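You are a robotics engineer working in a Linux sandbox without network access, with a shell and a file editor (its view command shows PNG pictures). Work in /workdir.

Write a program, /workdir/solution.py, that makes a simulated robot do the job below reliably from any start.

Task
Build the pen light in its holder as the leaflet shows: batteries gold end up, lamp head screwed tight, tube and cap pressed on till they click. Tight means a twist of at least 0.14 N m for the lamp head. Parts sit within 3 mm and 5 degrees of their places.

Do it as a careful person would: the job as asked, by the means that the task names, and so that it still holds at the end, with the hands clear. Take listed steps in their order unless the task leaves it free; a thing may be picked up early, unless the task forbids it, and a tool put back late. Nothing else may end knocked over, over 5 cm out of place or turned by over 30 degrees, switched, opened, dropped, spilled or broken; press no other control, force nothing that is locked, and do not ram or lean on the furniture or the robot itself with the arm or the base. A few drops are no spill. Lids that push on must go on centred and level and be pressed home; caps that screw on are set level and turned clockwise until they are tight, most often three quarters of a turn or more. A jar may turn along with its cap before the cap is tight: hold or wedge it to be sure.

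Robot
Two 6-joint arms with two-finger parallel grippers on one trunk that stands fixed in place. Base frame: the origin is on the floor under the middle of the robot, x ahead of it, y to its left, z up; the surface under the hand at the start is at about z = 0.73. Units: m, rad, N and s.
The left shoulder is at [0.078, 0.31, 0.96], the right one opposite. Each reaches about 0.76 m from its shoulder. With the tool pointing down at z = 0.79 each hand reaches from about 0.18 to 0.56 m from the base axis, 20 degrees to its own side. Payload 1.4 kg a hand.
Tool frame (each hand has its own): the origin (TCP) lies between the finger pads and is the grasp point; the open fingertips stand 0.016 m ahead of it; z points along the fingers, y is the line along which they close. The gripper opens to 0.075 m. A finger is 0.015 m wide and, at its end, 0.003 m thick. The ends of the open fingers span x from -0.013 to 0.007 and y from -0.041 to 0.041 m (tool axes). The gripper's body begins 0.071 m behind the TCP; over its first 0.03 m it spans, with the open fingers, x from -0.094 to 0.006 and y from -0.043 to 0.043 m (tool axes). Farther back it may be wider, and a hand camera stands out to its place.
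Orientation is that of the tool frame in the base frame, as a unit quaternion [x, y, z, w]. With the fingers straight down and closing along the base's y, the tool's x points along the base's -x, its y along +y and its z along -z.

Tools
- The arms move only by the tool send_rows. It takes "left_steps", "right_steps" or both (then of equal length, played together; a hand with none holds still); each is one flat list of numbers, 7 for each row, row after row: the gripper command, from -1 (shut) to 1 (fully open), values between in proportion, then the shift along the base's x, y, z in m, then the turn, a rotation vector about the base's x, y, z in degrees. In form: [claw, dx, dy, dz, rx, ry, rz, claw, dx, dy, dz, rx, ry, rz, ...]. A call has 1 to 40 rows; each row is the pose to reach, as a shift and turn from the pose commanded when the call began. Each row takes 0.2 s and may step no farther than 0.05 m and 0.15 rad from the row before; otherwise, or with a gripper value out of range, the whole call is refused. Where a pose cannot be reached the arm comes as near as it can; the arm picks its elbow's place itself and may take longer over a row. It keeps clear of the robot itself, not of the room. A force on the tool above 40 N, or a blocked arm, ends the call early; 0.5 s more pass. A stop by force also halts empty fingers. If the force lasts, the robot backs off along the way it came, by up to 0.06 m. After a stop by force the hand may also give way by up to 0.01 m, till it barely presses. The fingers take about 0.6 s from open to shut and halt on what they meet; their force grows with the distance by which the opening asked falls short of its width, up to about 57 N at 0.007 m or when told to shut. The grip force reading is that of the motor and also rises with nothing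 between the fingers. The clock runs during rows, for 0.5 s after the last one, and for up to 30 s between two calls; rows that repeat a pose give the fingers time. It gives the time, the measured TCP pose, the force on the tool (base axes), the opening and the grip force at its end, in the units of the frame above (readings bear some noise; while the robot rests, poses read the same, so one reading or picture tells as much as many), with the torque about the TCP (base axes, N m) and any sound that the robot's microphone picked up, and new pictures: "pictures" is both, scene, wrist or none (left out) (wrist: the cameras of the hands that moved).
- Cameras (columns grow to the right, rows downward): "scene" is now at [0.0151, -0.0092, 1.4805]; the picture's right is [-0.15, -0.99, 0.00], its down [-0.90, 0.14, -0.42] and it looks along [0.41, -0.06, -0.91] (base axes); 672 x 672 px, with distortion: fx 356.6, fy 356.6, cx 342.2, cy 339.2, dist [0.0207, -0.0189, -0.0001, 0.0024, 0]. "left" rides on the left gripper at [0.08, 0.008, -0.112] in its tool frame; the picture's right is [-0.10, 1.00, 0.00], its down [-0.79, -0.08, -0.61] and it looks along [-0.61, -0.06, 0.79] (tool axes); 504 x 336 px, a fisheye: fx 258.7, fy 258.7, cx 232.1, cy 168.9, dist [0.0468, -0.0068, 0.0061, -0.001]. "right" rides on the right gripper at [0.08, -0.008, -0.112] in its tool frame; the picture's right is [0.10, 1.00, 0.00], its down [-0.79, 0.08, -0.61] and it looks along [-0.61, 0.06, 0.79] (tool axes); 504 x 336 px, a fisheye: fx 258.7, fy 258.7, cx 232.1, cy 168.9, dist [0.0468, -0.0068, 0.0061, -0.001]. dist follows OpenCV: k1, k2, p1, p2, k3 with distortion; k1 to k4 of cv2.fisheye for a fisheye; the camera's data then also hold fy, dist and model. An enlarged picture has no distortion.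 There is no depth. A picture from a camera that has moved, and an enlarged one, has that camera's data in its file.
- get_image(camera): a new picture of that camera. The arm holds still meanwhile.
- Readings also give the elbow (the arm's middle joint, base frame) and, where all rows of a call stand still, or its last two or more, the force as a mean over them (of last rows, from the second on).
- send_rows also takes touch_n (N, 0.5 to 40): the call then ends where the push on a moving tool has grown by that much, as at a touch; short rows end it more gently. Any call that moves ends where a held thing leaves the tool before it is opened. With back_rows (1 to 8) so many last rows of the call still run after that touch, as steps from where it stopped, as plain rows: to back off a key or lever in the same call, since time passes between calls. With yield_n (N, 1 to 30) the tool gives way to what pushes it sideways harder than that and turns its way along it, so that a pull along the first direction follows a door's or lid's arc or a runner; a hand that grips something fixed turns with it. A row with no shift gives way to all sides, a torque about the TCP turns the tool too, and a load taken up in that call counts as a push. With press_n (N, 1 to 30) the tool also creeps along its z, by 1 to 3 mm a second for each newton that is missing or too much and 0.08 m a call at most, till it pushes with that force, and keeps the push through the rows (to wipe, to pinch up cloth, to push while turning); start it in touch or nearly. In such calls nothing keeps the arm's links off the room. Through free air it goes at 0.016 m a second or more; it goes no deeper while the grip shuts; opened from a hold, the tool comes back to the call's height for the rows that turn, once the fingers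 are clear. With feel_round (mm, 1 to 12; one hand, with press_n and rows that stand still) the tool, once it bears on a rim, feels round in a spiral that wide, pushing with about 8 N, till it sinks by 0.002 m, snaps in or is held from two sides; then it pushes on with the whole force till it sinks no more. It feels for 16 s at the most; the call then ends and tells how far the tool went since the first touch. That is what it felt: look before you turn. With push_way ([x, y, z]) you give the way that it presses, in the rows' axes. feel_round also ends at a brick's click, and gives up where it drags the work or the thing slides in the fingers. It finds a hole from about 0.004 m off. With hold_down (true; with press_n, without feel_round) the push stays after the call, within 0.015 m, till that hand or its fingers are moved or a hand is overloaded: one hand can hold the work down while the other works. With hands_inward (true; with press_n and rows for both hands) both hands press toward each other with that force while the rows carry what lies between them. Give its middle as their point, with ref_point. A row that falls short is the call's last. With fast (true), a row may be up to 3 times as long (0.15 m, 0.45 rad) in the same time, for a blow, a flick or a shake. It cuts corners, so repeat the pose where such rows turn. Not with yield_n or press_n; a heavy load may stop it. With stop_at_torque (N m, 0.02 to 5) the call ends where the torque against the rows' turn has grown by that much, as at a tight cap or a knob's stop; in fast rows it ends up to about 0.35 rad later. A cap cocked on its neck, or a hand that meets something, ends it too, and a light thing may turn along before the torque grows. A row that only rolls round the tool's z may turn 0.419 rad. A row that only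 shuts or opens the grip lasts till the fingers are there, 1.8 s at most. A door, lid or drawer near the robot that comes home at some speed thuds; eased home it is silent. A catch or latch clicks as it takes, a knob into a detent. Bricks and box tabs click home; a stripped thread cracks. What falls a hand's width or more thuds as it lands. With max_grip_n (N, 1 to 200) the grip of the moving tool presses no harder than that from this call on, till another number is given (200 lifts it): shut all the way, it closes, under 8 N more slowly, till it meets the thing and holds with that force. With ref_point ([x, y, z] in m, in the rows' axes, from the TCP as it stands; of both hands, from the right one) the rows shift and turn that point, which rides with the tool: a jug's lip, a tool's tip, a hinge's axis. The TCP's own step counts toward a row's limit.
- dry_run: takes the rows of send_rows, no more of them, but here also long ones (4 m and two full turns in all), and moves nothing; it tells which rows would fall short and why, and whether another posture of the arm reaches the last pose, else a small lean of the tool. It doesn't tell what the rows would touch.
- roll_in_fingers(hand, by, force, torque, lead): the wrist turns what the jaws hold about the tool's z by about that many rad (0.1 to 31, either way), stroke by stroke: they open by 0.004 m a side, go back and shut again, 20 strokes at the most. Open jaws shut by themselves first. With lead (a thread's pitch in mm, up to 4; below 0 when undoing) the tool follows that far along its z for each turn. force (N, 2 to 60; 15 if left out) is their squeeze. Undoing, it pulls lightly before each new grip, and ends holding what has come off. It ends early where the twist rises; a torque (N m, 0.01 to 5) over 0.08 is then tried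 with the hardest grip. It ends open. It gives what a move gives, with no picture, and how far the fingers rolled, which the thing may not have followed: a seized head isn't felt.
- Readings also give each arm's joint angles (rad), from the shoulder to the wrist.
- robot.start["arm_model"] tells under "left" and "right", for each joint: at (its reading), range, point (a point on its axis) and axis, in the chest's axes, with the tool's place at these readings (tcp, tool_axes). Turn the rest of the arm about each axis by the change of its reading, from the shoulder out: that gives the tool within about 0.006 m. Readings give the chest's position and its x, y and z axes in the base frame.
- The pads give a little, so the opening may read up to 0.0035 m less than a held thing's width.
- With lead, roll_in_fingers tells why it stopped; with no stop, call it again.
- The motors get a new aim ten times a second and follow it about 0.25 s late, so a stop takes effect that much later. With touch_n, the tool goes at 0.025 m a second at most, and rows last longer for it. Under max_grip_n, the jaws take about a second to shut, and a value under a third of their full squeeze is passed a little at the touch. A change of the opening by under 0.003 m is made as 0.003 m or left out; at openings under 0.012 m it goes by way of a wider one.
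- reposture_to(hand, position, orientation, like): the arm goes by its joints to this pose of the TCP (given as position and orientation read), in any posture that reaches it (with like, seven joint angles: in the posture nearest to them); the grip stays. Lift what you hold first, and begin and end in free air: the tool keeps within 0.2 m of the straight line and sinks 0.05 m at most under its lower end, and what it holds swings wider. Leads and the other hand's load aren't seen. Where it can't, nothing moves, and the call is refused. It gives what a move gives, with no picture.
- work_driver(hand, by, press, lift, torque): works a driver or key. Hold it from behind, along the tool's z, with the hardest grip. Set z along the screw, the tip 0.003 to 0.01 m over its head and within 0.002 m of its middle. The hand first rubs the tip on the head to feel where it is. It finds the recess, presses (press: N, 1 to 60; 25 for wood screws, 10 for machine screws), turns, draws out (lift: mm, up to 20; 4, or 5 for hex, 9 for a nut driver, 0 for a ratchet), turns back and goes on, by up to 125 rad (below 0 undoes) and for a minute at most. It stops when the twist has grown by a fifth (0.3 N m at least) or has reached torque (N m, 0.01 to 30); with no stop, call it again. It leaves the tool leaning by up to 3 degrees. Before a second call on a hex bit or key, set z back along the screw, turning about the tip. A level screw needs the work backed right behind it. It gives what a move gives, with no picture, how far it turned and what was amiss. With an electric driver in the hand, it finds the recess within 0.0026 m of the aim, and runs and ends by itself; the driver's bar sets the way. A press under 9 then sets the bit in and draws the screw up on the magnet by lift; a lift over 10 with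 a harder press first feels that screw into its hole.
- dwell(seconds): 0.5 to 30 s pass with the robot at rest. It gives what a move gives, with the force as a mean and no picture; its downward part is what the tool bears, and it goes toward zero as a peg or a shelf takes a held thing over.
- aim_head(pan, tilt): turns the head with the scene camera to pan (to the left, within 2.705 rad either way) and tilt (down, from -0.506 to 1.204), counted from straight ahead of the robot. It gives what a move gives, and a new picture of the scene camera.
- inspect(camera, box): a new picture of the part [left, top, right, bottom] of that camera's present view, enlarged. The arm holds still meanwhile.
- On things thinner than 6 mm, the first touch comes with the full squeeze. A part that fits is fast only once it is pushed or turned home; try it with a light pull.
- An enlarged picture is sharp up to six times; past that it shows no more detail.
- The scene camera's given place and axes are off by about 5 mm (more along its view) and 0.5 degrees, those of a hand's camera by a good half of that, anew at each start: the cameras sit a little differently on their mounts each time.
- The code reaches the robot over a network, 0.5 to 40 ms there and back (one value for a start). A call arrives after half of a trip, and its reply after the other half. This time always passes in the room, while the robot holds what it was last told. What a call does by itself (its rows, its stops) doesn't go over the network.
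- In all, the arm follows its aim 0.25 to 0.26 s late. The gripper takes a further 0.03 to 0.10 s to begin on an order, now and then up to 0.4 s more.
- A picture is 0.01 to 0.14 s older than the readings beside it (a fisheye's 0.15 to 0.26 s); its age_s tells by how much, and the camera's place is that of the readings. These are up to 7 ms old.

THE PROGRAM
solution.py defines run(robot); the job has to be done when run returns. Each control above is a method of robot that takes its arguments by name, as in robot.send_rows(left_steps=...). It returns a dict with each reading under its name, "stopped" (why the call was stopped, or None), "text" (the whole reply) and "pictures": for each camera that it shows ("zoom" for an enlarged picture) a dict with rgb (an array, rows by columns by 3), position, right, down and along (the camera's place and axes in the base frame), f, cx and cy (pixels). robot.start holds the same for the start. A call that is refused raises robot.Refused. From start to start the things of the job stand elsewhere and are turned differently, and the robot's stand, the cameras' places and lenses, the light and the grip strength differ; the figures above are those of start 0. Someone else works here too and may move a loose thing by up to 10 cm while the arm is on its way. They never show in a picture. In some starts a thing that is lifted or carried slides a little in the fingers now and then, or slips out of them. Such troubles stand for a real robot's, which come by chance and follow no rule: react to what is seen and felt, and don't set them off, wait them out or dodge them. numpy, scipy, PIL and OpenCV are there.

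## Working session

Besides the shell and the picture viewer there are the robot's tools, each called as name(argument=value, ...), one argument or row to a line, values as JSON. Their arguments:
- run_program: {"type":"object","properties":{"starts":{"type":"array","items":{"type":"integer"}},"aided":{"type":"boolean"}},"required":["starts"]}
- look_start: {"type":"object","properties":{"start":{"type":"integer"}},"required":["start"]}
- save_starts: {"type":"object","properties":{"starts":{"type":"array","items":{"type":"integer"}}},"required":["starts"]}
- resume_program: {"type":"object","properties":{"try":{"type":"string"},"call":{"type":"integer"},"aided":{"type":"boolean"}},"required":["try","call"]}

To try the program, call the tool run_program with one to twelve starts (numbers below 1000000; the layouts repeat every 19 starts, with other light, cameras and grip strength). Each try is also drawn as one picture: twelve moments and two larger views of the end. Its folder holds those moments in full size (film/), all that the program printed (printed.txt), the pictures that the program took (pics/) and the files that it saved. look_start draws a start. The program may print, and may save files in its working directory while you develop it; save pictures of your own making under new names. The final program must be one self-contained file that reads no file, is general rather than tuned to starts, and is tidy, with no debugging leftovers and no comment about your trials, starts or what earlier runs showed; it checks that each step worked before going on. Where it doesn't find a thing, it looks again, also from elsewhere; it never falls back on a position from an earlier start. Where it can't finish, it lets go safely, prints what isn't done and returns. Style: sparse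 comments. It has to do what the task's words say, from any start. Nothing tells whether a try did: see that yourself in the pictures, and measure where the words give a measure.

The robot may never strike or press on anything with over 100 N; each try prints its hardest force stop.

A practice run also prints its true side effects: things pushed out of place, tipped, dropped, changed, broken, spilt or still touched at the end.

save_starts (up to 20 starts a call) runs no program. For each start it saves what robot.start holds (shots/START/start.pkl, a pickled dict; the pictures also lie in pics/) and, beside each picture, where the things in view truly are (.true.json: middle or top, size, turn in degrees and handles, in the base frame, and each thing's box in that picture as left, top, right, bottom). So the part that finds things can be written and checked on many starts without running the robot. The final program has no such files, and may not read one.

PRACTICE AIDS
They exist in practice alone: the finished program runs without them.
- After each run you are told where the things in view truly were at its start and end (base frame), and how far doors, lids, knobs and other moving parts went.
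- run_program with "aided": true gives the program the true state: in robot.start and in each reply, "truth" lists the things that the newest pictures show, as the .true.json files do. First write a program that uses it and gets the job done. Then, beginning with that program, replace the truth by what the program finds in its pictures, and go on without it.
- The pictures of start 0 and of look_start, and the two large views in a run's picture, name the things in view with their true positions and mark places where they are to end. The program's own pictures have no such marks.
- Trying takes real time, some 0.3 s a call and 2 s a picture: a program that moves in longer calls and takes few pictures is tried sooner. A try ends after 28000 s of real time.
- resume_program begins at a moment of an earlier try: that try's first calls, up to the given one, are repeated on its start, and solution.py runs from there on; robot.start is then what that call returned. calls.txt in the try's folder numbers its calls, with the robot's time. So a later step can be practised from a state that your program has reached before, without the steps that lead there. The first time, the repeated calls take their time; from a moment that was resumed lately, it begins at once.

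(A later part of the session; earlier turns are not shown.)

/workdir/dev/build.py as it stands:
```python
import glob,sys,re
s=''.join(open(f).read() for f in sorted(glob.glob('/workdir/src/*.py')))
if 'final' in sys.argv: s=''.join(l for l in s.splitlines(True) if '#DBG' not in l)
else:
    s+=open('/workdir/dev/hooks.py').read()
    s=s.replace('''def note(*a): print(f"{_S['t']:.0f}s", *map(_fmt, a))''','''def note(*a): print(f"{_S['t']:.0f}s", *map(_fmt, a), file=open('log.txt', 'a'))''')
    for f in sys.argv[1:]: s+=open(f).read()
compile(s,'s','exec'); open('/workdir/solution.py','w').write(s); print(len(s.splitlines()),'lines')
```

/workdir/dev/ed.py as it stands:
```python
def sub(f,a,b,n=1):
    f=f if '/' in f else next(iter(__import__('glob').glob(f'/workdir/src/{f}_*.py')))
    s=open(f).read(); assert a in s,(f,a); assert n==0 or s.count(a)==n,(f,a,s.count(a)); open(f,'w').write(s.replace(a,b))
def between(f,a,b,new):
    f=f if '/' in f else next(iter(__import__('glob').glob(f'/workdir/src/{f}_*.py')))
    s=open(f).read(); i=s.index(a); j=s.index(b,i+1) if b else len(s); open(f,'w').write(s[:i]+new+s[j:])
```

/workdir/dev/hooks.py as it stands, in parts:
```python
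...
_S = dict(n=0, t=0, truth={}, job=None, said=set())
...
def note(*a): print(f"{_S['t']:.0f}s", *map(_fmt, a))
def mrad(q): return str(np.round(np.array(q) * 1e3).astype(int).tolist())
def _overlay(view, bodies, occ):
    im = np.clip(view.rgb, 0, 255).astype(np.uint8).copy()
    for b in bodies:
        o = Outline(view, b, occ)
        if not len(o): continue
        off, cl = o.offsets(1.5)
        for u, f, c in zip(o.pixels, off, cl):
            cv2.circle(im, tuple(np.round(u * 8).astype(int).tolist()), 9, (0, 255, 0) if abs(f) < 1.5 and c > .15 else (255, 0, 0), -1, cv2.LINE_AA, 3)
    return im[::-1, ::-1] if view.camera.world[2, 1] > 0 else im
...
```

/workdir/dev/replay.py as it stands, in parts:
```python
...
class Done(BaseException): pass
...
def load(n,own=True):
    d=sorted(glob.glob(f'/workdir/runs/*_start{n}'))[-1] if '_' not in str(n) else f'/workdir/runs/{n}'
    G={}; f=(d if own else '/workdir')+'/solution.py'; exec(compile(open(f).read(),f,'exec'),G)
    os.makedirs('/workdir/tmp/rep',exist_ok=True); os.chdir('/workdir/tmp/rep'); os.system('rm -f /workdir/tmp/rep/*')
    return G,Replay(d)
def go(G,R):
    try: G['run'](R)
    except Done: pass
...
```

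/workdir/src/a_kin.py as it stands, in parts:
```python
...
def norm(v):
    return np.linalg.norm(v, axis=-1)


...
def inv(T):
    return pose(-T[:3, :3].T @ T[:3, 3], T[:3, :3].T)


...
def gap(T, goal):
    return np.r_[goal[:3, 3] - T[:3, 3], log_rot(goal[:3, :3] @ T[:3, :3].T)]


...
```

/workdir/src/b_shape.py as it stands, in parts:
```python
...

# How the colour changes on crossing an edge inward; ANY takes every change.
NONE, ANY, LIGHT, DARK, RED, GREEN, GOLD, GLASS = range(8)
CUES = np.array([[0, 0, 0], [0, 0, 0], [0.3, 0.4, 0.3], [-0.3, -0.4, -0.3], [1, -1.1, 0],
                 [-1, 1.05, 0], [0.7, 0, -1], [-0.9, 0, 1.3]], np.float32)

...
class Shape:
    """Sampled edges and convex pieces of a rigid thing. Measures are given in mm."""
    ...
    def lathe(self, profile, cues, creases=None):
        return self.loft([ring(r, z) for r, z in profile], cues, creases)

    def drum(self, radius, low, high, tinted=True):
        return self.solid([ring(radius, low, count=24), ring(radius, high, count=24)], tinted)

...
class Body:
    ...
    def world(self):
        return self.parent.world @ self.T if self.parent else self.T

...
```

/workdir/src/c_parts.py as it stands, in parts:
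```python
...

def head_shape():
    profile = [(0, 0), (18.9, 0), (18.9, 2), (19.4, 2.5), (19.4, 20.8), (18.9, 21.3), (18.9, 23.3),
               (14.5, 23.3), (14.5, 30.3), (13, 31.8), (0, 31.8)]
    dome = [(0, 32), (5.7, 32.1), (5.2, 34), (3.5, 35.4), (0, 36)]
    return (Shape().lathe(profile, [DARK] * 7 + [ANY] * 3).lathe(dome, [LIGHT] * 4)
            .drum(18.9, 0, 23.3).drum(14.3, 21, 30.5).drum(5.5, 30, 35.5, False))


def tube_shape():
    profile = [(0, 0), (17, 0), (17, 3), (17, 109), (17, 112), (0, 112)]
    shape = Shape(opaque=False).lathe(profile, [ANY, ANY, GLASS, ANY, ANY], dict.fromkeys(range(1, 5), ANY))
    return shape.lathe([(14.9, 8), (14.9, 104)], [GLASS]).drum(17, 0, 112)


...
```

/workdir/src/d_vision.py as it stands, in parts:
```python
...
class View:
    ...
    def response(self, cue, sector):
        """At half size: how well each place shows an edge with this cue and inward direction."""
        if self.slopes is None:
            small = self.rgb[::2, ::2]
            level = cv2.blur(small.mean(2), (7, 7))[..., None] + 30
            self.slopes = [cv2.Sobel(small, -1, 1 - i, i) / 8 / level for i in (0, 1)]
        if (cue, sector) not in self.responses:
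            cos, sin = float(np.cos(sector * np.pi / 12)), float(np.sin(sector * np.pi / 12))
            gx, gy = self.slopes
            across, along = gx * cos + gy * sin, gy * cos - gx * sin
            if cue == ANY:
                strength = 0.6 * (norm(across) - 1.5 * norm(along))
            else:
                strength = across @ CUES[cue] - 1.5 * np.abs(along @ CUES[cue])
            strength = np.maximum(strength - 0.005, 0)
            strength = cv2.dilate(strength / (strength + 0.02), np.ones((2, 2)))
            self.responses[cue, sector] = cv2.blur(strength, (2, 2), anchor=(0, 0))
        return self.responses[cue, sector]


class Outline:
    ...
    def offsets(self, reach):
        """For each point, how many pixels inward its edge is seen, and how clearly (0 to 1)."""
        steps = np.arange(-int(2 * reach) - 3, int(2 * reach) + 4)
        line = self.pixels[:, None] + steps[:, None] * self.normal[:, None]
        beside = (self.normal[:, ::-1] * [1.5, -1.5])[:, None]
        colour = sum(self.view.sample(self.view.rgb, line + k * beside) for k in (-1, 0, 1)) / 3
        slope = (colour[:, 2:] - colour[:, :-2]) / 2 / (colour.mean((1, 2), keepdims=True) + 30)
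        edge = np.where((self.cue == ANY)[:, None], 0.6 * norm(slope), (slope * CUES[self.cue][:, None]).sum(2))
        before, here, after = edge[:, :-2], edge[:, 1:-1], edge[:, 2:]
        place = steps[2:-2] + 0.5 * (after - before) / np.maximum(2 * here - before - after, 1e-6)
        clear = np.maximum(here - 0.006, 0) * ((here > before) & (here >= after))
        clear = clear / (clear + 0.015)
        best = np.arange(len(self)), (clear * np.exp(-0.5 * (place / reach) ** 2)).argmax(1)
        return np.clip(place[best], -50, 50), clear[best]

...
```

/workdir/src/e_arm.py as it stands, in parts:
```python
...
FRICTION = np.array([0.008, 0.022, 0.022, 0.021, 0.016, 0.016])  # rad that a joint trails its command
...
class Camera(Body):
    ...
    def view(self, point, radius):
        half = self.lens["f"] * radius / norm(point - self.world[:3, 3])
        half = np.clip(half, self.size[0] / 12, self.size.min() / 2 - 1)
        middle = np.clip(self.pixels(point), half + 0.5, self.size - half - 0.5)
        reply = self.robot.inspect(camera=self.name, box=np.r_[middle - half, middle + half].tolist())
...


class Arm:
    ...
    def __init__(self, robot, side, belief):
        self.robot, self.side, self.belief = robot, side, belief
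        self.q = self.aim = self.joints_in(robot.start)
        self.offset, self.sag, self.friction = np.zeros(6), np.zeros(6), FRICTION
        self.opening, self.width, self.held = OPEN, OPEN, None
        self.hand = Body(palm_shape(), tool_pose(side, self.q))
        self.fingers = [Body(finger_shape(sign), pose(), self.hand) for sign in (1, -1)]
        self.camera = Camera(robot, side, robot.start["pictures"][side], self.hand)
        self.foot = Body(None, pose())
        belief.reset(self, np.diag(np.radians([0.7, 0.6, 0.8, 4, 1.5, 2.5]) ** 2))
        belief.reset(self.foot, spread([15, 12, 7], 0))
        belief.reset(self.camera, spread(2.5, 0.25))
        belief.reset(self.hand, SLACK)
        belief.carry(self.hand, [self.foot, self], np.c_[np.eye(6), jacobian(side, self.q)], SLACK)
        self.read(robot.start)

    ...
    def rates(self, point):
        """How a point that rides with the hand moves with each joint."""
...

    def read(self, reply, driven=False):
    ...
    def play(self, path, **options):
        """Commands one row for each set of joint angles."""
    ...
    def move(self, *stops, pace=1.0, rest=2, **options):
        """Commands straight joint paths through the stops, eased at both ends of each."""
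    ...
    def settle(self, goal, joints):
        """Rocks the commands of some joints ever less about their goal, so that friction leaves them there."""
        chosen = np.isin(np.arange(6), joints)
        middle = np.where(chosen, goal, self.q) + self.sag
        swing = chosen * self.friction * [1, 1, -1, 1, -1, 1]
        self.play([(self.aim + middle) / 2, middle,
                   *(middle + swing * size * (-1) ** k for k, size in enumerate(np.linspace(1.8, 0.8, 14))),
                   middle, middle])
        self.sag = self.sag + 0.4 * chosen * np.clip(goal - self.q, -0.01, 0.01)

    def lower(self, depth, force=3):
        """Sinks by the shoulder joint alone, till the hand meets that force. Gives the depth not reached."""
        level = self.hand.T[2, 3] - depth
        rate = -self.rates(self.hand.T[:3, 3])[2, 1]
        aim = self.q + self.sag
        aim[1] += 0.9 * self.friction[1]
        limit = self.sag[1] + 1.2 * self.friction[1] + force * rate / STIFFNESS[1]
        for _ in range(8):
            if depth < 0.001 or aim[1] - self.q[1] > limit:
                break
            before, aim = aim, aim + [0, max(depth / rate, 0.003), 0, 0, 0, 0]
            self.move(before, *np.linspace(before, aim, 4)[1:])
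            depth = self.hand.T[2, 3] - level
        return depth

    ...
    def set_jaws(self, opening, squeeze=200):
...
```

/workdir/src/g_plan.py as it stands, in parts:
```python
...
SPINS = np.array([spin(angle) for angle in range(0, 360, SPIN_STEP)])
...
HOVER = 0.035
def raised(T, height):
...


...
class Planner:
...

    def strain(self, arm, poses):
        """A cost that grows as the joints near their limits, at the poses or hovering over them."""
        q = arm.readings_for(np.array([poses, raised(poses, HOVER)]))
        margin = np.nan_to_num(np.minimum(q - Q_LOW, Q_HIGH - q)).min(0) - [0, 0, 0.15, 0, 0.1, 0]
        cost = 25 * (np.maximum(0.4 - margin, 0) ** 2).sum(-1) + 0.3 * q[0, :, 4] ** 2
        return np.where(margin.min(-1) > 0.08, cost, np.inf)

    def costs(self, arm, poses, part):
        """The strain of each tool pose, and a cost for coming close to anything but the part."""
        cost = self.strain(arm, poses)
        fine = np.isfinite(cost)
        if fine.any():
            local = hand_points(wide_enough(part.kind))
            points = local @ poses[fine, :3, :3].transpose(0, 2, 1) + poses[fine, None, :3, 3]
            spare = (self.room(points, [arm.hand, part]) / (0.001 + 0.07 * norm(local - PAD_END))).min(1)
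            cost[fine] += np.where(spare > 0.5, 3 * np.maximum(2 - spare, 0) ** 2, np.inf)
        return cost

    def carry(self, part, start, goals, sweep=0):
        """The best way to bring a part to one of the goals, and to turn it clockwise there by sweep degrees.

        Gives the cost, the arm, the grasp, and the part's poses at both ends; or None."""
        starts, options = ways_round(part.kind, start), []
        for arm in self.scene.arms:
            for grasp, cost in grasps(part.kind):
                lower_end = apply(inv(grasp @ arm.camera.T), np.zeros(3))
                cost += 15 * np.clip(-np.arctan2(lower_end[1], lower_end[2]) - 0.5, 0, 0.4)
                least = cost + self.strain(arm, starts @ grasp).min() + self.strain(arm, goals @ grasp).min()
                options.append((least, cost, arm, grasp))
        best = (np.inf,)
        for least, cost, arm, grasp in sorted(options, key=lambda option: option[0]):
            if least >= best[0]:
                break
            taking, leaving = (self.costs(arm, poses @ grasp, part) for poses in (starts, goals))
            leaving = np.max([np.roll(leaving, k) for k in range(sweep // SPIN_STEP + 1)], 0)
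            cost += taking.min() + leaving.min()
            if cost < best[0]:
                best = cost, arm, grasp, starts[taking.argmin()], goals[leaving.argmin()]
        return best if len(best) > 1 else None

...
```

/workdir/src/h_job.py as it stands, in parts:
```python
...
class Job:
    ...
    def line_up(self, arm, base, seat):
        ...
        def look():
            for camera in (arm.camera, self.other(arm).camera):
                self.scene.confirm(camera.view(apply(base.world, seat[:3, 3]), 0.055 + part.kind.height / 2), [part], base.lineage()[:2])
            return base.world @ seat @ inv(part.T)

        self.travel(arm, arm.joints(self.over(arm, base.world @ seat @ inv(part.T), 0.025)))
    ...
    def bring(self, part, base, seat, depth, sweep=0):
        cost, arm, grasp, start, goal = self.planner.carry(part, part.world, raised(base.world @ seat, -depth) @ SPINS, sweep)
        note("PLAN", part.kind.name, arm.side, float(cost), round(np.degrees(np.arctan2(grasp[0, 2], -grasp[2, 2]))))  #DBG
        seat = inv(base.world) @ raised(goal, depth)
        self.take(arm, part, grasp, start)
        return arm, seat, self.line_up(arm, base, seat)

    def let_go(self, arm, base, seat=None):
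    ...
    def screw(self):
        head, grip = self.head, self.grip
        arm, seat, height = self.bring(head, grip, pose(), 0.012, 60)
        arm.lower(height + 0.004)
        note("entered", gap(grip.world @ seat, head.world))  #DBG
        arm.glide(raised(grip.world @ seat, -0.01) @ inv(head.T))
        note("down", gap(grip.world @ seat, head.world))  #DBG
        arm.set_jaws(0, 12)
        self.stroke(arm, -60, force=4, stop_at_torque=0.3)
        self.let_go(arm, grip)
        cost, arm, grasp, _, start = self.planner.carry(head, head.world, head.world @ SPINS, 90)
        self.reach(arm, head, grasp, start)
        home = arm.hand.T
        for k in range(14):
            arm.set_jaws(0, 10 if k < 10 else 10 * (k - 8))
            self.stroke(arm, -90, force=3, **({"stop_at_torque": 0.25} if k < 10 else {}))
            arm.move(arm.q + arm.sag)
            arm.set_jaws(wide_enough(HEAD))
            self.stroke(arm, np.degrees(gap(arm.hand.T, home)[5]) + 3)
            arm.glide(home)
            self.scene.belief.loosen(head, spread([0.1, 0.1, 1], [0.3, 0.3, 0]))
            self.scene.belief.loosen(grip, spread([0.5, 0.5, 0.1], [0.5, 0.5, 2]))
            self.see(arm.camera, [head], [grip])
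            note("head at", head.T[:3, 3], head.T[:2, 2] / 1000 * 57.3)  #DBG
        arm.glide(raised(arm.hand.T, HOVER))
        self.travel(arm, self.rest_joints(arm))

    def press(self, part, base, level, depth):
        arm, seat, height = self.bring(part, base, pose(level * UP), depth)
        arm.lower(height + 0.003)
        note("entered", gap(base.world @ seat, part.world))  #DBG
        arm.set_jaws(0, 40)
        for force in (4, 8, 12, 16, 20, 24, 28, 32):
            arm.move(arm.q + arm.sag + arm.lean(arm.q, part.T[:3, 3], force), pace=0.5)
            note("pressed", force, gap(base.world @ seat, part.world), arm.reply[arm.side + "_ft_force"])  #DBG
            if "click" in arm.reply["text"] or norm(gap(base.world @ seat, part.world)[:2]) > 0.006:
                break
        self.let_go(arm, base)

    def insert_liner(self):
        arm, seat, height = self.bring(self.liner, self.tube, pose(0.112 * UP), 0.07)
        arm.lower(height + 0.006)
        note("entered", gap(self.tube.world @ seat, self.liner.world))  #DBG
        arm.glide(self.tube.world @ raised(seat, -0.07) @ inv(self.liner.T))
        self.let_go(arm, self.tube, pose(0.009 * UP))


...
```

View /workdir/tmp/a.png

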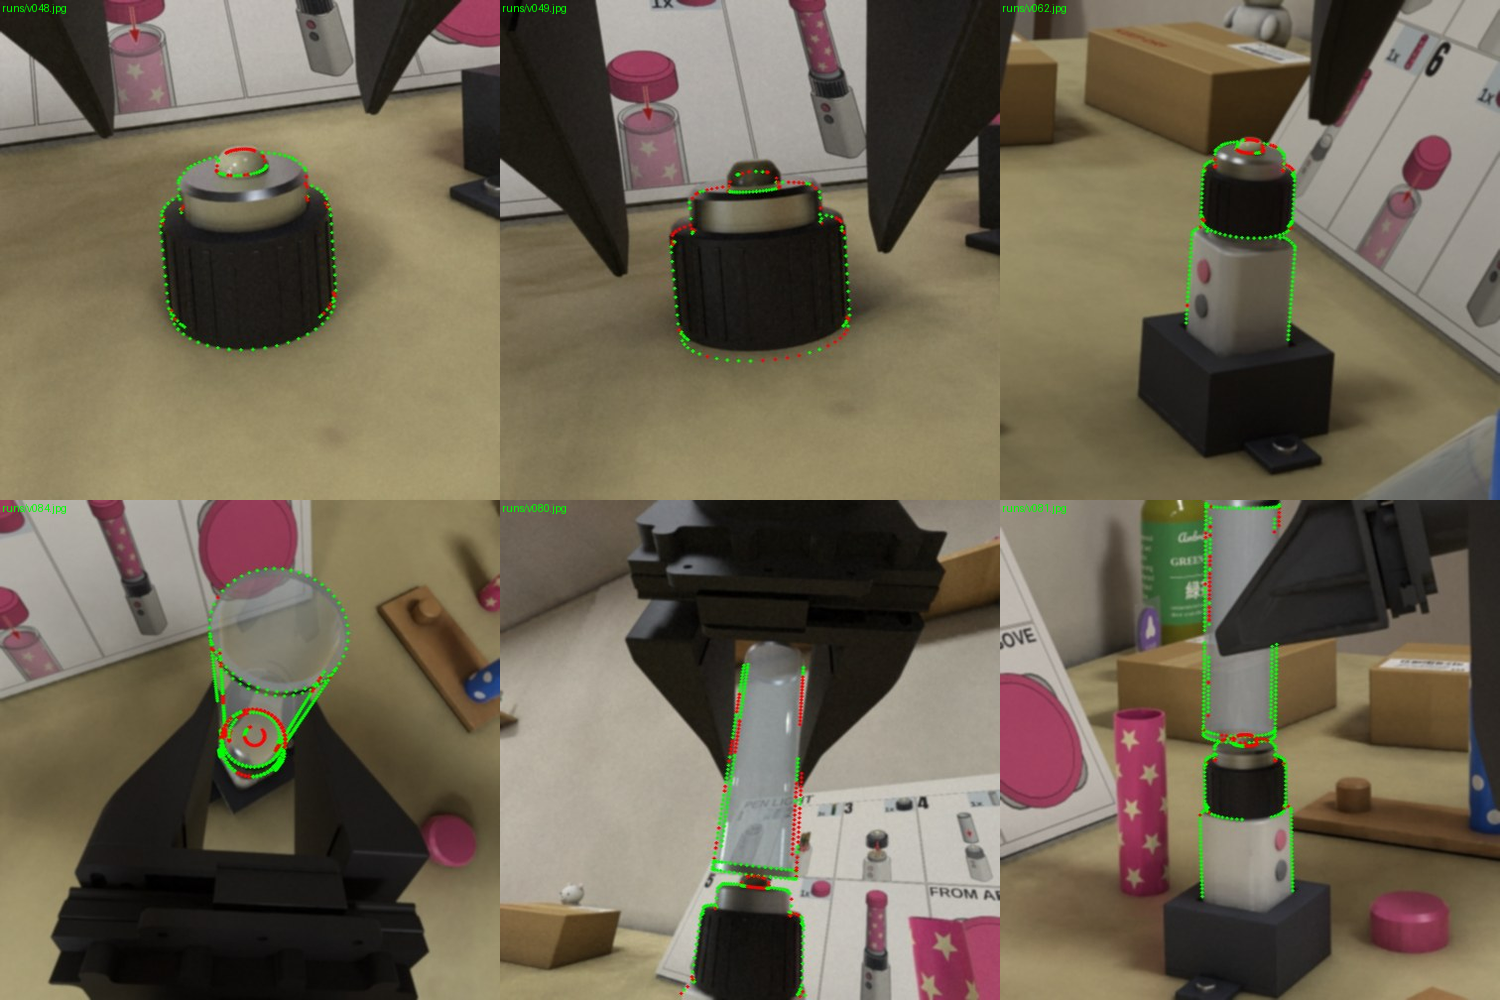

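```bash
cd /workdir && cat > dev/an14.py <<'E'
# an14.py START v v v : raw crops round the bodies' outlines with thin marks
exec(open('/workdir/dev/replay.py').read())
import sys, cv2
out=[]
for spec in sys.argv[1:]:
    st,vs=spec.split(':'); vs=[int(v) for v in vs.split(',')]
    G,R=load(st); S=G['Scene']; c0=S.confirm
    def c(self,view,*g,**k):
        ok=c0(self,view,*g,**k)
        if G['_S']['n'] in vs:
            p=np.concatenate([G['Outline'](view,b,self.things+self.hands).pixels for gg in g for b in gg if getattr(b,'kind',None) is G['TUBE']])
            m=((p.min(0)+p.max(0))/2).astype(int); h=max(int(np.ptp(p[:,1])/2)+25,100)
            im=np.pad(np.clip(view.rgb,0,255).astype(np.uint8),((400,400),(400,400),(0,0)))[m[1]-h+400:m[1]+h+400,m[0]-h//3+400:m[0]+h//3+400]
            if view.camera.world[2,1]>0: im=im[::-1,::-1]
            out.append(cv2.resize(im,(260,780),interpolation=cv2.INTER_CUBIC))
            if G['_S']['n']==max(vs): raise Done()
        return ok
    S.confirm=c; go(G,R)
from PIL import Image; Image.fromarray(np.hstack(out)).save('/workdir/tmp/a.png')
E
time python3 dev/an14.py 6:80,81,86,92,106,107
```

```text
real	0m43.154s
user	0m53.403s
sys	0m0.226s
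```

View /workdir/tmp/a.png

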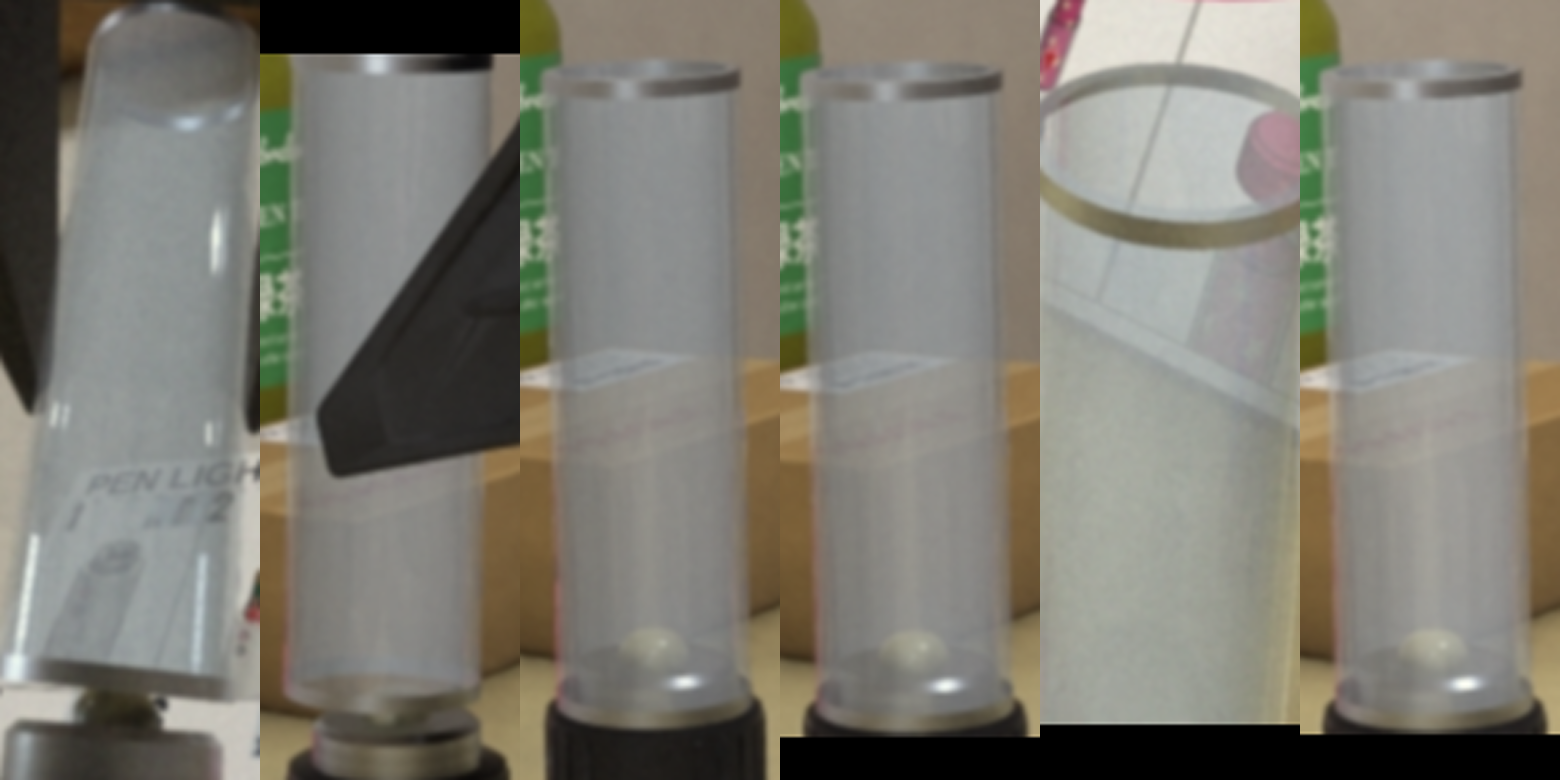

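```bash
cd /workdir && cat > tmp/e.py <<'E'
exec(open('dev/ed.py').read())
sub('b','''# How the colour changes on crossing an edge inward; ANY takes every change.''','''# How the colour changes on crossing an edge inward, and how much any other change counts.''')
sub('b','''[0.7, 0, -1], [-0.9, 0, 1.3]], np.float32)''','''[0.7, 0, -1], [-0.6, 0, 0.7]], np.float32)
LENIENCY = np.array([0, 0.6, 0, 0, 0, 0, 0, 0.4], np.float32)''')
sub('d','''            if cue == ANY:
                strength = 0.6 * (norm(across) - 1.5 * norm(along))
            else:
                strength = across @ CUES[cue] - 1.5 * np.abs(along @ CUES[cue])
            strength = np.maximum(strength - 0.005, 0)
''','''            strength = across @ CUES[cue] - 1.5 * np.abs(along @ CUES[cue])
            strength = np.maximum(strength + LENIENCY[cue] * (norm(across) - 1.5 * norm(along)) - 0.005, 0)
''')
sub('d','''np.where((self.cue == ANY)[:, None], 0.6 * norm(slope), (slope * CUES[self.cue][:, None]).sum(2))''','''(slope * CUES[self.cue, None]).sum(2) + LENIENCY[self.cue, None] * norm(slope)''')
between('c','def head_shape','def tube_shape','''def head_shape():
    profile = [(0, 0), (18.9, 0), (19.3, 3), (19.3, 20.3), (18.9, 23.3), (14.5, 23.3), (14.5, 30.3),
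               (13, 31.8), (0, 31.8)]
    return (Shape().lathe(profile, [DARK] * 5 + [ANY] * 3, {5: DARK})
            .drum(18.9, 0, 23.3).drum(14.3, 21, 30.5).drum(5.5, 30, 35.5, False))


''')
sub('e','''np.zeros(6), np.zeros(6), FRICTION
''','''np.zeros(6), np.zeros(6), FRICTION
        self.rocking = np.full(6, 1.8)
''')
between('e','        swing = chosen * self.friction','    def lower','''        swings = np.linspace(self.rocking, 0.8, 14) * chosen * self.friction * [1, 1, -1, 1, -1, 1]
        wanted = goal - self.q
        self.play([(self.aim + middle) / 2, middle, *(middle + swing * (-1) ** k for k, swing in enumerate(swings)),
                   middle, middle])
        stuck = chosen & (np.abs(goal - self.q - wanted) < 0.25 * np.abs(wanted))
        self.rocking = np.clip(self.rocking + 0.25 * stuck - 0.03 * chosen, 1.8, 2.6)
        self.sag = self.sag + 0.4 * chosen * np.clip(goal - self.q, -0.006, 0.006)

''')
between('h','        arm.set_jaws(0, 40)\n        for force','    def insert_liner','''        arm.set_jaws(0, 40)
        start = arm.q + arm.sag
        start[1] += arm.friction[1] + max(depth + gap(base.world @ seat, part.world)[2], 0) / -arm.rates(part.world[:3, 3])[2, 1]
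        lean = 1.12 * arm.lean(arm.q, part.T[:3, 3], 1)
        for force in range(3, 37, 3):
            arm.move(start + force * lean, pace=0.5)
            note("pressed", force, gap(base.world @ seat, part.world), arm.reply[arm.side + "_ft_force"], mrad(arm.q - start), truth(self, part.kind.name, "grip"))  #DBG
            if "snap" in arm.reply["text"]:
                break
        arm.move(start, pace=0.5)
        note("eased", gap(base.world @ seat, part.world))  #DBG
        self.let_go(arm, base)

''')
sub('h','''            note("head at", head.T[:3, 3], head.T[:2, 2] / 1000 * 57.3)  #DBG''','''            note("head at", head.T[:3, 3], head.T[:2, 2] / 1000 * 57.3, truth(self, "head", "grip"))  #DBG''')
sub('h','''        note("down", gap(grip.world @ seat, head.world))  #DBG''','''        note("down", gap(grip.world @ seat, head.world), truth(self, "head"))  #DBG''')
sub('h','''        cost, arm, grasp, _, start = self.planner''','''        note(truth(self, "head"))  #DBG
        cost, arm, grasp, _, start = self.planner''')
sub('h','''            return base.world @ seat @ inv(part.T)
''','''            note("  look", gap(base.world @ seat, part.world), truth(self, part.kind.name))  #DBG
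            return base.world @ seat @ inv(part.T)
''')
sub('h',"raised(base.world @ seat, -depth) @ SPINS, sweep)","raised(base.world @ seat, -depth) @ SPINS, depth + 0.025, sweep)")
sub('h',"head.world @ SPINS, 90)","head.world @ SPINS, sweep=90)")
sub('g','def strain(self, arm, poses):','def strain(self, arm, poses, hover=HOVER):')
sub('g','raised(poses, HOVER)','raised(poses, hover)')
sub('g','def costs(self, arm, poses, part):','def costs(self, arm, poses, part, hover=HOVER):')
sub('g','cost = self.strain(arm, poses)','cost = self.strain(arm, poses, hover)')
sub('g','goals, sweep=0)','goals, hover=HOVER, sweep=0)')
sub('g','self.strain(arm, goals @ grasp).min()','self.strain(arm, goals @ grasp, hover).min()')
sub('g','''(self.costs(arm, poses @ grasp, part) for poses in (starts, goals))''','''self.costs(arm, starts @ grasp, part), self.costs(arm, goals @ grasp, part, hover)''')
sub('dev/hooks.py','def _overlay','''def truth(job, *names):
    r = job.scene.camera.robot
    if 'truth' not in r.start: return ''
    r.get_image(camera='scene'); t = _S['truth']; t = t['things'] if isinstance(t, dict) else t; out = 'TRUE'
    for n in names:
        c = [x for x in t if x['name'].endswith(n)]
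        if c: x = max(c, key=lambda x: x['centre'][2]); out += f" {n[-4:]} {mrad(x['centre'])} y{x['yaw']:.0f} t{x['tilt']}"
    return out
def _overlay''')
E
python3 tmp/e.py && python3 dev/build.py && python3 dev/mock.py 1
```

```text
1380 lines
633s seen at [-0.8 1.0 95.9] [-0.6 -1.6]
633s cpu 17
```

run_program(
  starts=[1,6],
  aided=true,
)

```text
start 1: the program ran to its end; ended at 362 s after 178 calls; force stops 0; side effects: none; picture: runs/023_start1/film.png
truly, at the start (base frame, m): slim battery middle [0.383, 0.116, 0.757], turned -73.0 degrees; slim battery middle [0.394, 0.077, 0.757], turned -73.0 degrees; slim battery middle [0.406, 0.039, 0.757], turned -73.0 degrees; pink liner middle [0.563, -0.323, 0.78], turned 175.0 degrees; lamp head middle [0.523, 0.13, 0.748], turned -32.0 degrees; clear tube middle [0.548, -0.12, 0.747], turned -70.0 degrees; end cap middle [0.399, -0.115, 0.739], turned -66.0 degrees; battery block middle [0.394, 0.077, 0.739], turned -73.0 degrees; blue liner middle [0.49, -0.23, 0.79], turned -90.0 degrees; small parcel middle [0.575, -0.48, 0.76], turned 7.0 degrees; pen light grip middle [0.535, 0.0, 0.777], turned -90.0 degrees; peg block middle [0.535, -0.23, 0.744], turned -90.0 degrees
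truly, at the end (base frame, m): slim battery middle [0.529, -0.006, 0.803], turned -106.0 degrees; slim battery middle [0.53, 0.007, 0.803], turned -76.0 degrees; slim battery middle [0.543, 0.0, 0.803], turned -78.0 degrees; pink liner middle [0.563, -0.323, 0.78], turned 175.0 degrees; lamp head middle [0.608, 0.006, 0.748], turned -116.0 degrees; clear tube middle [0.548, -0.12, 0.747], turned -70.0 degrees; end cap middle [0.399, -0.115, 0.739], turned -66.0 degrees; pen light grip middle [0.535, 0.0, 0.777], turned -90.0 degrees; battery block middle [0.393, 0.075, 0.739], turned -74.0 degrees; leaflet middle [0.774, 0.053, 0.863], turned -97.0 degrees; blue liner middle [0.49, -0.23, 0.79], turned -90.0 degrees; peg block middle [0.535, -0.23, 0.744], turned -90.0 degrees; small parcel middle [0.575, -0.48, 0.76], turned 7.0 degrees
 1130, in travel
    arm.sweep(*(q for q, before in zip(stops, [arm.q] + stops) if (q != before).any()))
    ~~~~~~~~~^^^^^^^^^^^^^^^^^^^^^^^^^^^^^^^^^^^^^^^^^^^^^^^^^^^^^^^^^^^^^^^^^^^^^^^^^^
  File "solution.py", line 720, in sweep
    way = self.follow(*goals).astype(int)
          ~~~~~~~~~~~^^^^^^^^
  File "solution.py", line 715, in follow
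    self.move(self.q + leads[0], *(path[1:] + leads), **options)
    ~~~~~~~~~^^^^^^^^^^^^^^^^^^^^^^^^^^^^^^^^^^^^^^^^^^^^^^^^^^^
  File "solution.py", line 708, in move
    self.play(path[1:] + path[-1:] * rest, **options)
    ~~~~~~~~~^^^^^^^^^^^^^^^^^^^^^^^^^^^^^^^^^^^^^^^^
  File "solution.py", line 697, in play
    raise Setback(f"the {self.side} arm stopped: {reply['stopped'] or 'out of reach'}")
<run_path>.Setback: the left arm stopped: stopped in row 11 (left hand): the held thing left the tool; the commanded pose is now the measured one

start 6: the program ran to its end; ended at 917 s after 454 calls; force stops 0; side effects: none; picture: runs/023_start6/film.png
truly, at the start (base frame, m): slim battery middle [0.445, 0.035, 0.757], turned -106.0 degrees; slim battery middle [0.433, -0.004, 0.757], turned -106.0 degrees; slim battery middle [0.422, -0.042, 0.757], turned -106.0 degrees; pink liner middle [0.637, -0.171, 0.78], turned -16.0 degrees; lamp head middle [0.532, 0.059, 0.748], turned 177.0 degrees; clear tube middle [0.33, -0.217, 0.747], turned -133.0 degrees; end cap middle [0.479, -0.166, 0.739], turned -155.0 degrees; blue liner middle [0.49, -0.33, 0.79], turned -90.0 degrees; battery block middle [0.433, -0.004, 0.739], turned -106.0 degrees; pen light grip middle [0.535, -0.1, 0.777], turned -90.0 degrees; peg block middle [0.535, -0.33, 0.744], turned -90.0 degrees; small parcel middle [0.555, 0.37, 0.76], turned -6.0 degrees
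truly, at the end (base frame, m): slim battery middle [0.532, -0.108, 0.803], turned -151.0 degrees; slim battery middle [0.531, -0.092, 0.803], turned -131.0 degrees; slim battery middle [0.542, -0.1, 0.803], turned -117.0 degrees; pink liner middle [0.536, -0.101, 0.89], turned -5.0 degrees; lamp head middle [0.535, -0.1, 0.827], turned -167.0 degrees; clear tube middle [0.535, -0.1, 0.889], turned -156.0 degrees; end cap middle [0.535, -0.1, 0.942], turned -149.0 degrees; blue liner middle [0.49, -0.33, 0.79], turned -90.0 degrees; small parcel middle [0.555, 0.37, 0.76], turned -6.0 degrees; peg block middle [0.535, -0.33, 0.744], turned -90.0 degrees; small parcel middle [0.575, -0.58, 0.76], turned 7.0 degrees; pen light grip middle [0.535, -0.1, 0.777], turned -90.0 degrees
```

```bash
cd /workdir && dev/l 6 | awk '/PLAN lamp/{f=1} f' | grep -v "   v[0-9]" | grep -v "stroke 9" | sed -E 's/\[-?[0-9.]+, -?[0-9.]+, -?[0-9.]+, -?[0-9.]+, -?[0-9.]+, -?[0-9.]+\]//' | cut -c1-190; echo =====; dev/l 1 | grep -E "look|TEXT|PLAN|in hand" | cut -c1-120
```

```text
247s PLAN lamp head right 0.85 30
260s   miss [-0.8 -2.6] above 8.4mm lean 1.00
265s   miss [0.6 0.4] above 7.2mm lean 0.50
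268s grasp error [0.9 0.5 0.7 0.8 -0.3 0.2]
271s width 37.2mm
273s in hand [-3.1 -0.0 -2.5 0.1 -0.6 -0.0]
277s   look [7.0 2.5 23.7 1.3 -2.2 -0.6] TRUE head [541, -98, 863] y-167 t3
286s   look [2.8 -0.2 5.1 0.5 -0.6 -0.4] TRUE head [537, -100, 844] y-167 t1
286s   miss [-1.5 0.7] above 5.1mm lean 0.80
290s   miss [-0.6 0.4] above 4.9mm lean 0.70
295s   miss [-0.5 -0.4] above 5.1mm lean 0.90
299s   miss [0.6 0.0] above 4.7mm lean 0.70
303s   look [0.9 0.3 4.7 0.8 -0.2 -0.3] TRUE head [535, -100, 844] y-167 t1
303s   miss [0.3 0.2] above 4.7mm lean 0.80
307s entered [-0.3 -1.1 -5.3 0.3 0.6 -0.4]
309s down [-0.8 0.4 -7.0 -0.2 0.4 -0.0] TRUE head [535, -100, 833] y-167 t1
315s stroke -59.37 [-1.7 1.4 -0.9 -0.2 0.4 0.6]  [0.0, -0.03, 0.09] 12.90
316s left at [-0.3 1.8 -5.7] [-0.3 0.2]
328s seen at [-0.0 0.6 -6.4] [0.3 -0.0]
328s TRUE head [535, -100, 833] y134 t0
339s   miss [0.4 -0.8] above 6.6mm lean 2.50
342s grasp error [0.7 -0.5 0.8 -1.8 0.6 -0.1]
355s stroke -89.51 [-1.2 0.9 -1.4 -0.8 0.8 0.5]  [0.1, 0.04, 0.04] 11.30
367s head at [-0.0 0.3 -6.3] [0.5 0.6] TRUE head [535, -100, 833] y46 t0 grip [535, -100, 777] y-91 t0
379s stroke -89.88 [-1.2 0.3 -1.7 0.3 0.7 0.1]  [0.12, 0.02, 0.1] 11.70
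390s head at [-0.0 0.3 -6.4] [0.5 0.7] TRUE head [535, -100, 832] y-43 t0 grip [535, -100, 777] y-91 t0
403s stroke -89.54 [-2.8 0.8 -2.7 0.2 1.1 0.5]  [0.09, -0.04, 0.02] 11.40
414s head at [-0.0 0.3 -6.5] [0.5 0.7] TRUE head [535, -100, 832] y-132 t0 grip [535, -100, 777] y-91 t0
424s stroke -89.43 [-3.3 1.1 -3.6 0.5 1.2 0.6]  [0.04, -0.03, 0.07] 6.60
436s head at [-0.0 0.2 -6.6] [0.5 0.8] TRUE head [535, -100, 831] y139 t0 grip [535, -100, 777] y-92 t0
446s stroke -89.74 [-2.3 1.1 -3.2 0.2 0.9 0.3]  [0.07, -0.01, 0.06] 7.10
458s head at [-0.0 0.2 -6.7] [0.4 0.9] TRUE head [535, -100, 831] y51 t0 grip [535, -100, 777] y-92 t0
469s stroke -89.65 [-2.7 1.5 -3.1 0.1 0.9 0.4]  [0.04, -0.03, 0.09] 10.70
481s head at [-0.0 0.1 -7.1] [0.4 0.9] TRUE head [535, -100, 830] y-37 t0 grip [535, -100, 777] y-92 t0
492s stroke -89.57 [-3.5 0.7 -3.5 0.1 1.2 0.4]  [0.09, -0.01, 0.07] 10.60
503s head at [-0.0 0.1 -7.3] [0.4 1.0] TRUE head [535, -100, 830] y-126 t0 grip [535, -100, 777] y-92 t0
514s stroke -89.54 [-4.0 0.9 -4.0 0.1 1.4 0.5]  [0.09, 0.01, 0.09] 10.30
525s head at [0.0 0.1 -7.6] [0.5 1.1] TRUE head [535, -100, 829] y146 t0 grip [535, -100, 777] y-91 t0
535s stroke -89.39 [-3.8 1.6 -5.0 0.4 1.1 0.6]  [0.02, -0.02, 0.09] 10.80
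547s head at [0.0 0.1 -8.2] [0.4 1.1] TRUE head [535, -100, 829] y58 t0 grip [535, -100, 777] y-92 t0
556s stroke -89.38 [-3.2 1.5 -4.4 -0.1 0.6 0.6]  [0.0, 0.04, 0.06] 6.50
568s head at [0.0 0.1 -8.5] [0.4 1.2] TRUE head [535, -100, 828] y-29 t0 grip [535, -100, 777] y-92 t0
578s stroke -89.43 [-1.8 2.3 -4.3 0.2 0.8 0.6]  [0.05, -0.1, 0.07] 15.50
590s head at [0.1 0.1 -8.7] [0.4 1.3] TRUE head [535, -100, 828] y-117 t0 grip [535, -100, 777] y-91 t0
599s stroke -86.27 [-3.2 2.5 -3.2 -0.3 1.0 3.7]  [0.05, 0.03, 0.62] 27.10
609s stroke 89.07 [1.4 2.2 3.5 0.3 -0.5 0.1]  [-0.02, -0.01, -0.04] 0.00
611s head at [0.1 0.1 -9.5] [0.5 1.4] TRUE head [535, -100, 827] y-167 t0 grip [535, -100, 777] y-90 t0
619s TEXT stopped in row 25 (right hand): the held thing left the tool; the commanded pose is now the measured one
619s stroke -70.58 [17.2 -1.5 3.7 -0.4 -3.5 19.4]  [0.0, 0.02, 0.01] 45.50
628s stroke 73.88 [-0.2 3.1 2.5 -0.0 -0.1 0.5]  [-0.03, 0.0, -0.06] 0.00
630s head at [0.1 0.1 -10.1] [0.4 1.3] TRUE head [535, -100, 827] y-167 t0 grip [535, -100, 777] y-90 t0
639s TEXT stopped in row 31 (right hand): the held thing left the tool; the commanded pose is now the measured one
639s stroke -89.19 [20.8 -10.8 4.8 -1.3 -4.4 0.8]  [0.02, 0.05, -0.04] 14.30
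651s head at [0.1 0.1 -10.3] [0.5 1.3] TRUE head [535, -100, 827] y-167 t0 grip [535, -100, 777] y-90 t0
660s PLAN clear tube right 7.2mm 80
671s   miss [1.3 -1.8] above 3.1mm lean 1.10
675s   miss [0.0 -1.6] above 2.8mm lean 1.30
679s   miss [-0.0 -0.7] above 2.6mm lean 1.40
681s grasp error [1.2 -0.6 1.4 0.1 0.4 -1.0]
683s width 33.3mm
685s in hand [-1.0 -0.1 -1.2 -0.0 1.5 -0.1]
693s   look [0.2 -0.3 20.6 -0.5 -1.5 -0.6] TRUE tube [535, -100, 916] y-156 t1
702s   look [-2.6 1.4 4.7 -1.0 0.2 0.1] TRUE tube [534, -98, 900] y-156 t2
702s   miss [3.6 -1.0] above 4.7mm lean 1.00
707s   miss [1.4 1.4] above 8.0mm lean 1.00
711s   miss [0.9 1.6] above 9.0mm lean 1.10
715s   miss [1.0 1.0] above 9.5mm lean 1.10
719s   look [1.5 -0.3 10.1 -0.7 -1.1 -0.8] TRUE tube [536, -99, 906] y-157 t1
719s   miss [0.6 1.2] above 10.1mm lean 1.30
725s   miss [0.8 0.1] above 10.6mm lean 1.40
729s   miss [0.6 0.4] above 11.1mm lean 1.50
733s   miss [0.3 0.7] above 11.3mm lean 1.70
737s   look [1.9 0.8 11.7 -0.8 -1.5 -0.4] TRUE tube [536, -98, 907] y-156 t2
737s   miss [0.5 0.2] above 11.7mm lean 1.70
742s   miss [0.4 0.1] above 12.1mm lean 1.80
742s   look [2.2 0.9 12.2 -0.8 -1.7 -0.4] TRUE tube [536, -98, 908] y-156 t2
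742s   miss [0.3 0.1] above 12.2mm lean 1.90
747s entered [-1.3 -0.5 -4.1 -1.6 0.1 -0.4]
750s pressed 3 [-1.5 -0.6 -6.8 -1.6 0.2 -0.4] [-0.5, -0.4, 4.9]  TRUE tube [535, -99, 890] y-156 t2 grip [535, -100, 778] y-90 t0
751s pressed 6 [-2.3 -0.9 -9.8 -1.7 0.4 -0.4] [-0.4, -0.2, 6.7]  TRUE tube [535, -99, 890] y-156 t2 grip [535, -100, 777] y-90 t0
753s pressed 9 [-3.6 -1.5 -12.4 -1.9 0.9 -0.4] [-0.6, -0.7, 10.1]  TRUE tube [535, -99, 889] y-156 t2 grip [535, -100, 777] y-90 t0
754s TEXT heard: snap
754s pressed 12 [-4.3 -0.3 -14.9 -1.7 1.3 -0.1] [-1.0, -0.3, 12.8]  TRUE tube [535, -98, 889] y-156 t1 grip [535, -100, 778] y-90 t1
758s eased [-0.9 0.4 -7.6 -1.2 0.1 -0.4]
759s left at [-1.3 0.8 23.4] [-0.2 1.2]
775s seen at [-0.4 0.1 24.1] [-0.3 -0.1]
775s PLAN pink liner right 0.61 40
786s   miss [-3.6 -1.2] above 11.2mm lean 1.80
791s   miss [-1.5 -1.4] above 9.7mm lean 1.20
795s   miss [-1.2 -1.7] above 9.6mm lean 1.10
799s   miss [-1.0 -0.9] above 9.4mm lean 1.00
807s grasp error [0.0 -0.4 2.8 0.1 -0.3 0.3]
809s width 27.6mm
812s in hand [-2.9 0.2 -2.7 -0.1 0.0 0.1]
817s   look [3.5 3.4 23.8 1.1 -3.2 0.5] TRUE iner [536, -98, 1018] y-3 t3
824s   look [1.6 2.8 5.8 0.2 -1.1 0.6] TRUE iner [536, -98, 1000] y-3 t1
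824s   miss [-1.5 -2.7] above 5.8mm lean 1.10
829s   miss [-0.4 0.1] above 4.9mm lean 0.90
829s   look [0.1 0.1 4.8 -0.3 -0.7 0.4] TRUE iner [535, -100, 999] y-3 t1
829s   miss [0.0 -0.0] above 4.8mm lean 0.80
832s entered [-0.2 -0.1 -5.6 -0.8 0.4 0.4]
836s left at [2.2 0.7 37.7] [0.3 0.1]
846s seen at [0.3 -0.7 8.1] [-0.0 -0.1]
846s PLAN end cap right 2.00 40
859s   miss [-1.5 -0.9] above 8.3mm lean 1.20
864s   miss [0.1 -0.4] above 6.8mm lean 0.60
867s grasp error [0.2 -0.3 0.2 0.1 -0.3 -0.6]
870s width 38.7mm
872s in hand [-0.5 -0.1 -0.8 -0.0 -0.6 0.0]
877s   look [2.0 2.0 28.1 1.2 -2.3 0.8] TRUE  cap [537, -98, 982] y-148 t3
884s   look [0.4 2.2 7.6 0.2 -0.7 0.3] TRUE  cap [535, -98, 962] y-149 t1
884s   miss [-0.3 -2.1] above 7.6mm lean 0.70
889s   miss [0.1 0.1] above 6.9mm lean 0.70
889s   look [0.2 -0.1 7.1 -0.3 -0.7 -0.1] TRUE  cap [535, -100, 961] y-149 t1
889s   miss [-0.1 0.1] above 7.1mm lean 0.70
893s entered [-0.0 -0.2 -3.2 -0.8 0.4 -0.1]
896s pressed 3 [0.5 -0.0 -11.4 -1.1 1.1 -0.1] [-2.7, -1.5, 4.4]  TRUE  cap [536, -100, 944] y-149 t2 grip [535, -100, 778] y-90 t0
897s pressed 6 [2.0 0.6 -12.2 -1.1 1.1 -0.1] [-4.9, -1.7, 6.5]  TRUE  cap [538, -99, 943] y-149 t2 grip [536, -100, 778] y-90 t1
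899s pressed 9 [1.7 0.4 -14.1 -1.2 1.4 -0.1] [-1.1, -1.5, 11.4]  TRUE  cap [538, -99, 943] y-149 t1 grip [536, -100, 778] y-90 t1
900s pressed 12 [0.1 -0.2 -15.9 -1.4 1.9 -0.1] [-1.9, -1.1, 14.7]  TRUE  cap [538, -99, 943] y-149 t2 grip [536, -100, 778] y-90 t1
902s pressed 15 [-0.8 0.4 -16.9 -1.2 2.1 0.1] [-2.4, -1.3, 17.1]  TRUE  cap [538, -99, 942] y-149 t1 grip [536, -100, 778] y-90 t1
904s eased [3.2 2.1 -11.2 -0.8 0.9 0.1]
906s left at [3.8 0.5 100.8] [1.2 0.3]
916s seen at [2.3 1.1 102.1] [0.3 0.4]
916s cpu 51
=====
10s PLAN battery left 0.3mm 35
48s in hand [-0.5 -0.0 1.9 0.1 -1.2 -0.1]
52s   look [5.4 -4.5 22.3 0.0 -0.5 0.0] TRUE tery [547, -5, 863] y-65 t0
56s   look [-0.3 1.6 -9.0 0.5 1.4 -0.4] TRUE tery [541, 1, 835] y-65 t0
74s   look [-0.7 1.3 -9.4 0.9 2.4 -0.9] TRUE tery [540, 0, 835] y-65 t1
92s   look [-0.7 1.1 -9.4 0.6 2.3 -1.2] TRUE tery [540, 0, 835] y-65 t1
109s   look [-0.7 1.0 -9.5 0.6 2.4 -1.1] TRUE tery [540, 1, 835] y-65 t1
141s PLAN battery right 0.3mm 30
169s in hand [-5.1 -0.1 -2.0 0.3 -1.3 -0.2]
173s   look [9.2 6.5 30.4 2.1 -3.8 -0.2] TRUE tery [539, 13, 871] y-84 t3
183s   look [-1.4 0.4 3.0 -0.0 -0.3 -0.1] TRUE tery [530, 7, 844] y-84 t2
200s   look [0.9 0.8 3.8 -0.1 -0.6 -0.2] TRUE tery [532, 8, 845] y-84 t1
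224s PLAN battery right 0.1mm 30
251s in hand [-4.3 0.2 -1.5 0.1 -1.9 -0.1]
255s   look [7.7 4.7 31.4 1.8 -3.5 -0.3] TRUE tery [538, -2, 872] y-94 t2
263s   look [1.2 1.9 4.7 0.4 -0.4 -0.2] TRUE tery [532, -5, 846] y-94 t1
280s   look [0.6 0.1 4.3 -0.0 -0.2 -0.3] TRUE tery [532, -6, 845] y-94 t2
285s   look [1.7 0.9 4.9 0.1 -0.4 -0.3] TRUE tery [533, -6, 846] y-94 t1
303s   look [1.1 0.5 4.6 0.0 -0.2 -0.3] TRUE tery [532, -6, 846] y-94 t1
322s PLAN lamp head left 0.95 45
358s in hand [-3.2 -0.1 4.4 -0.1 1.8 0.1]
362s TEXT stopped in row 11 (left hand): the held thing left the tool; the commanded pose is now the measured one
```

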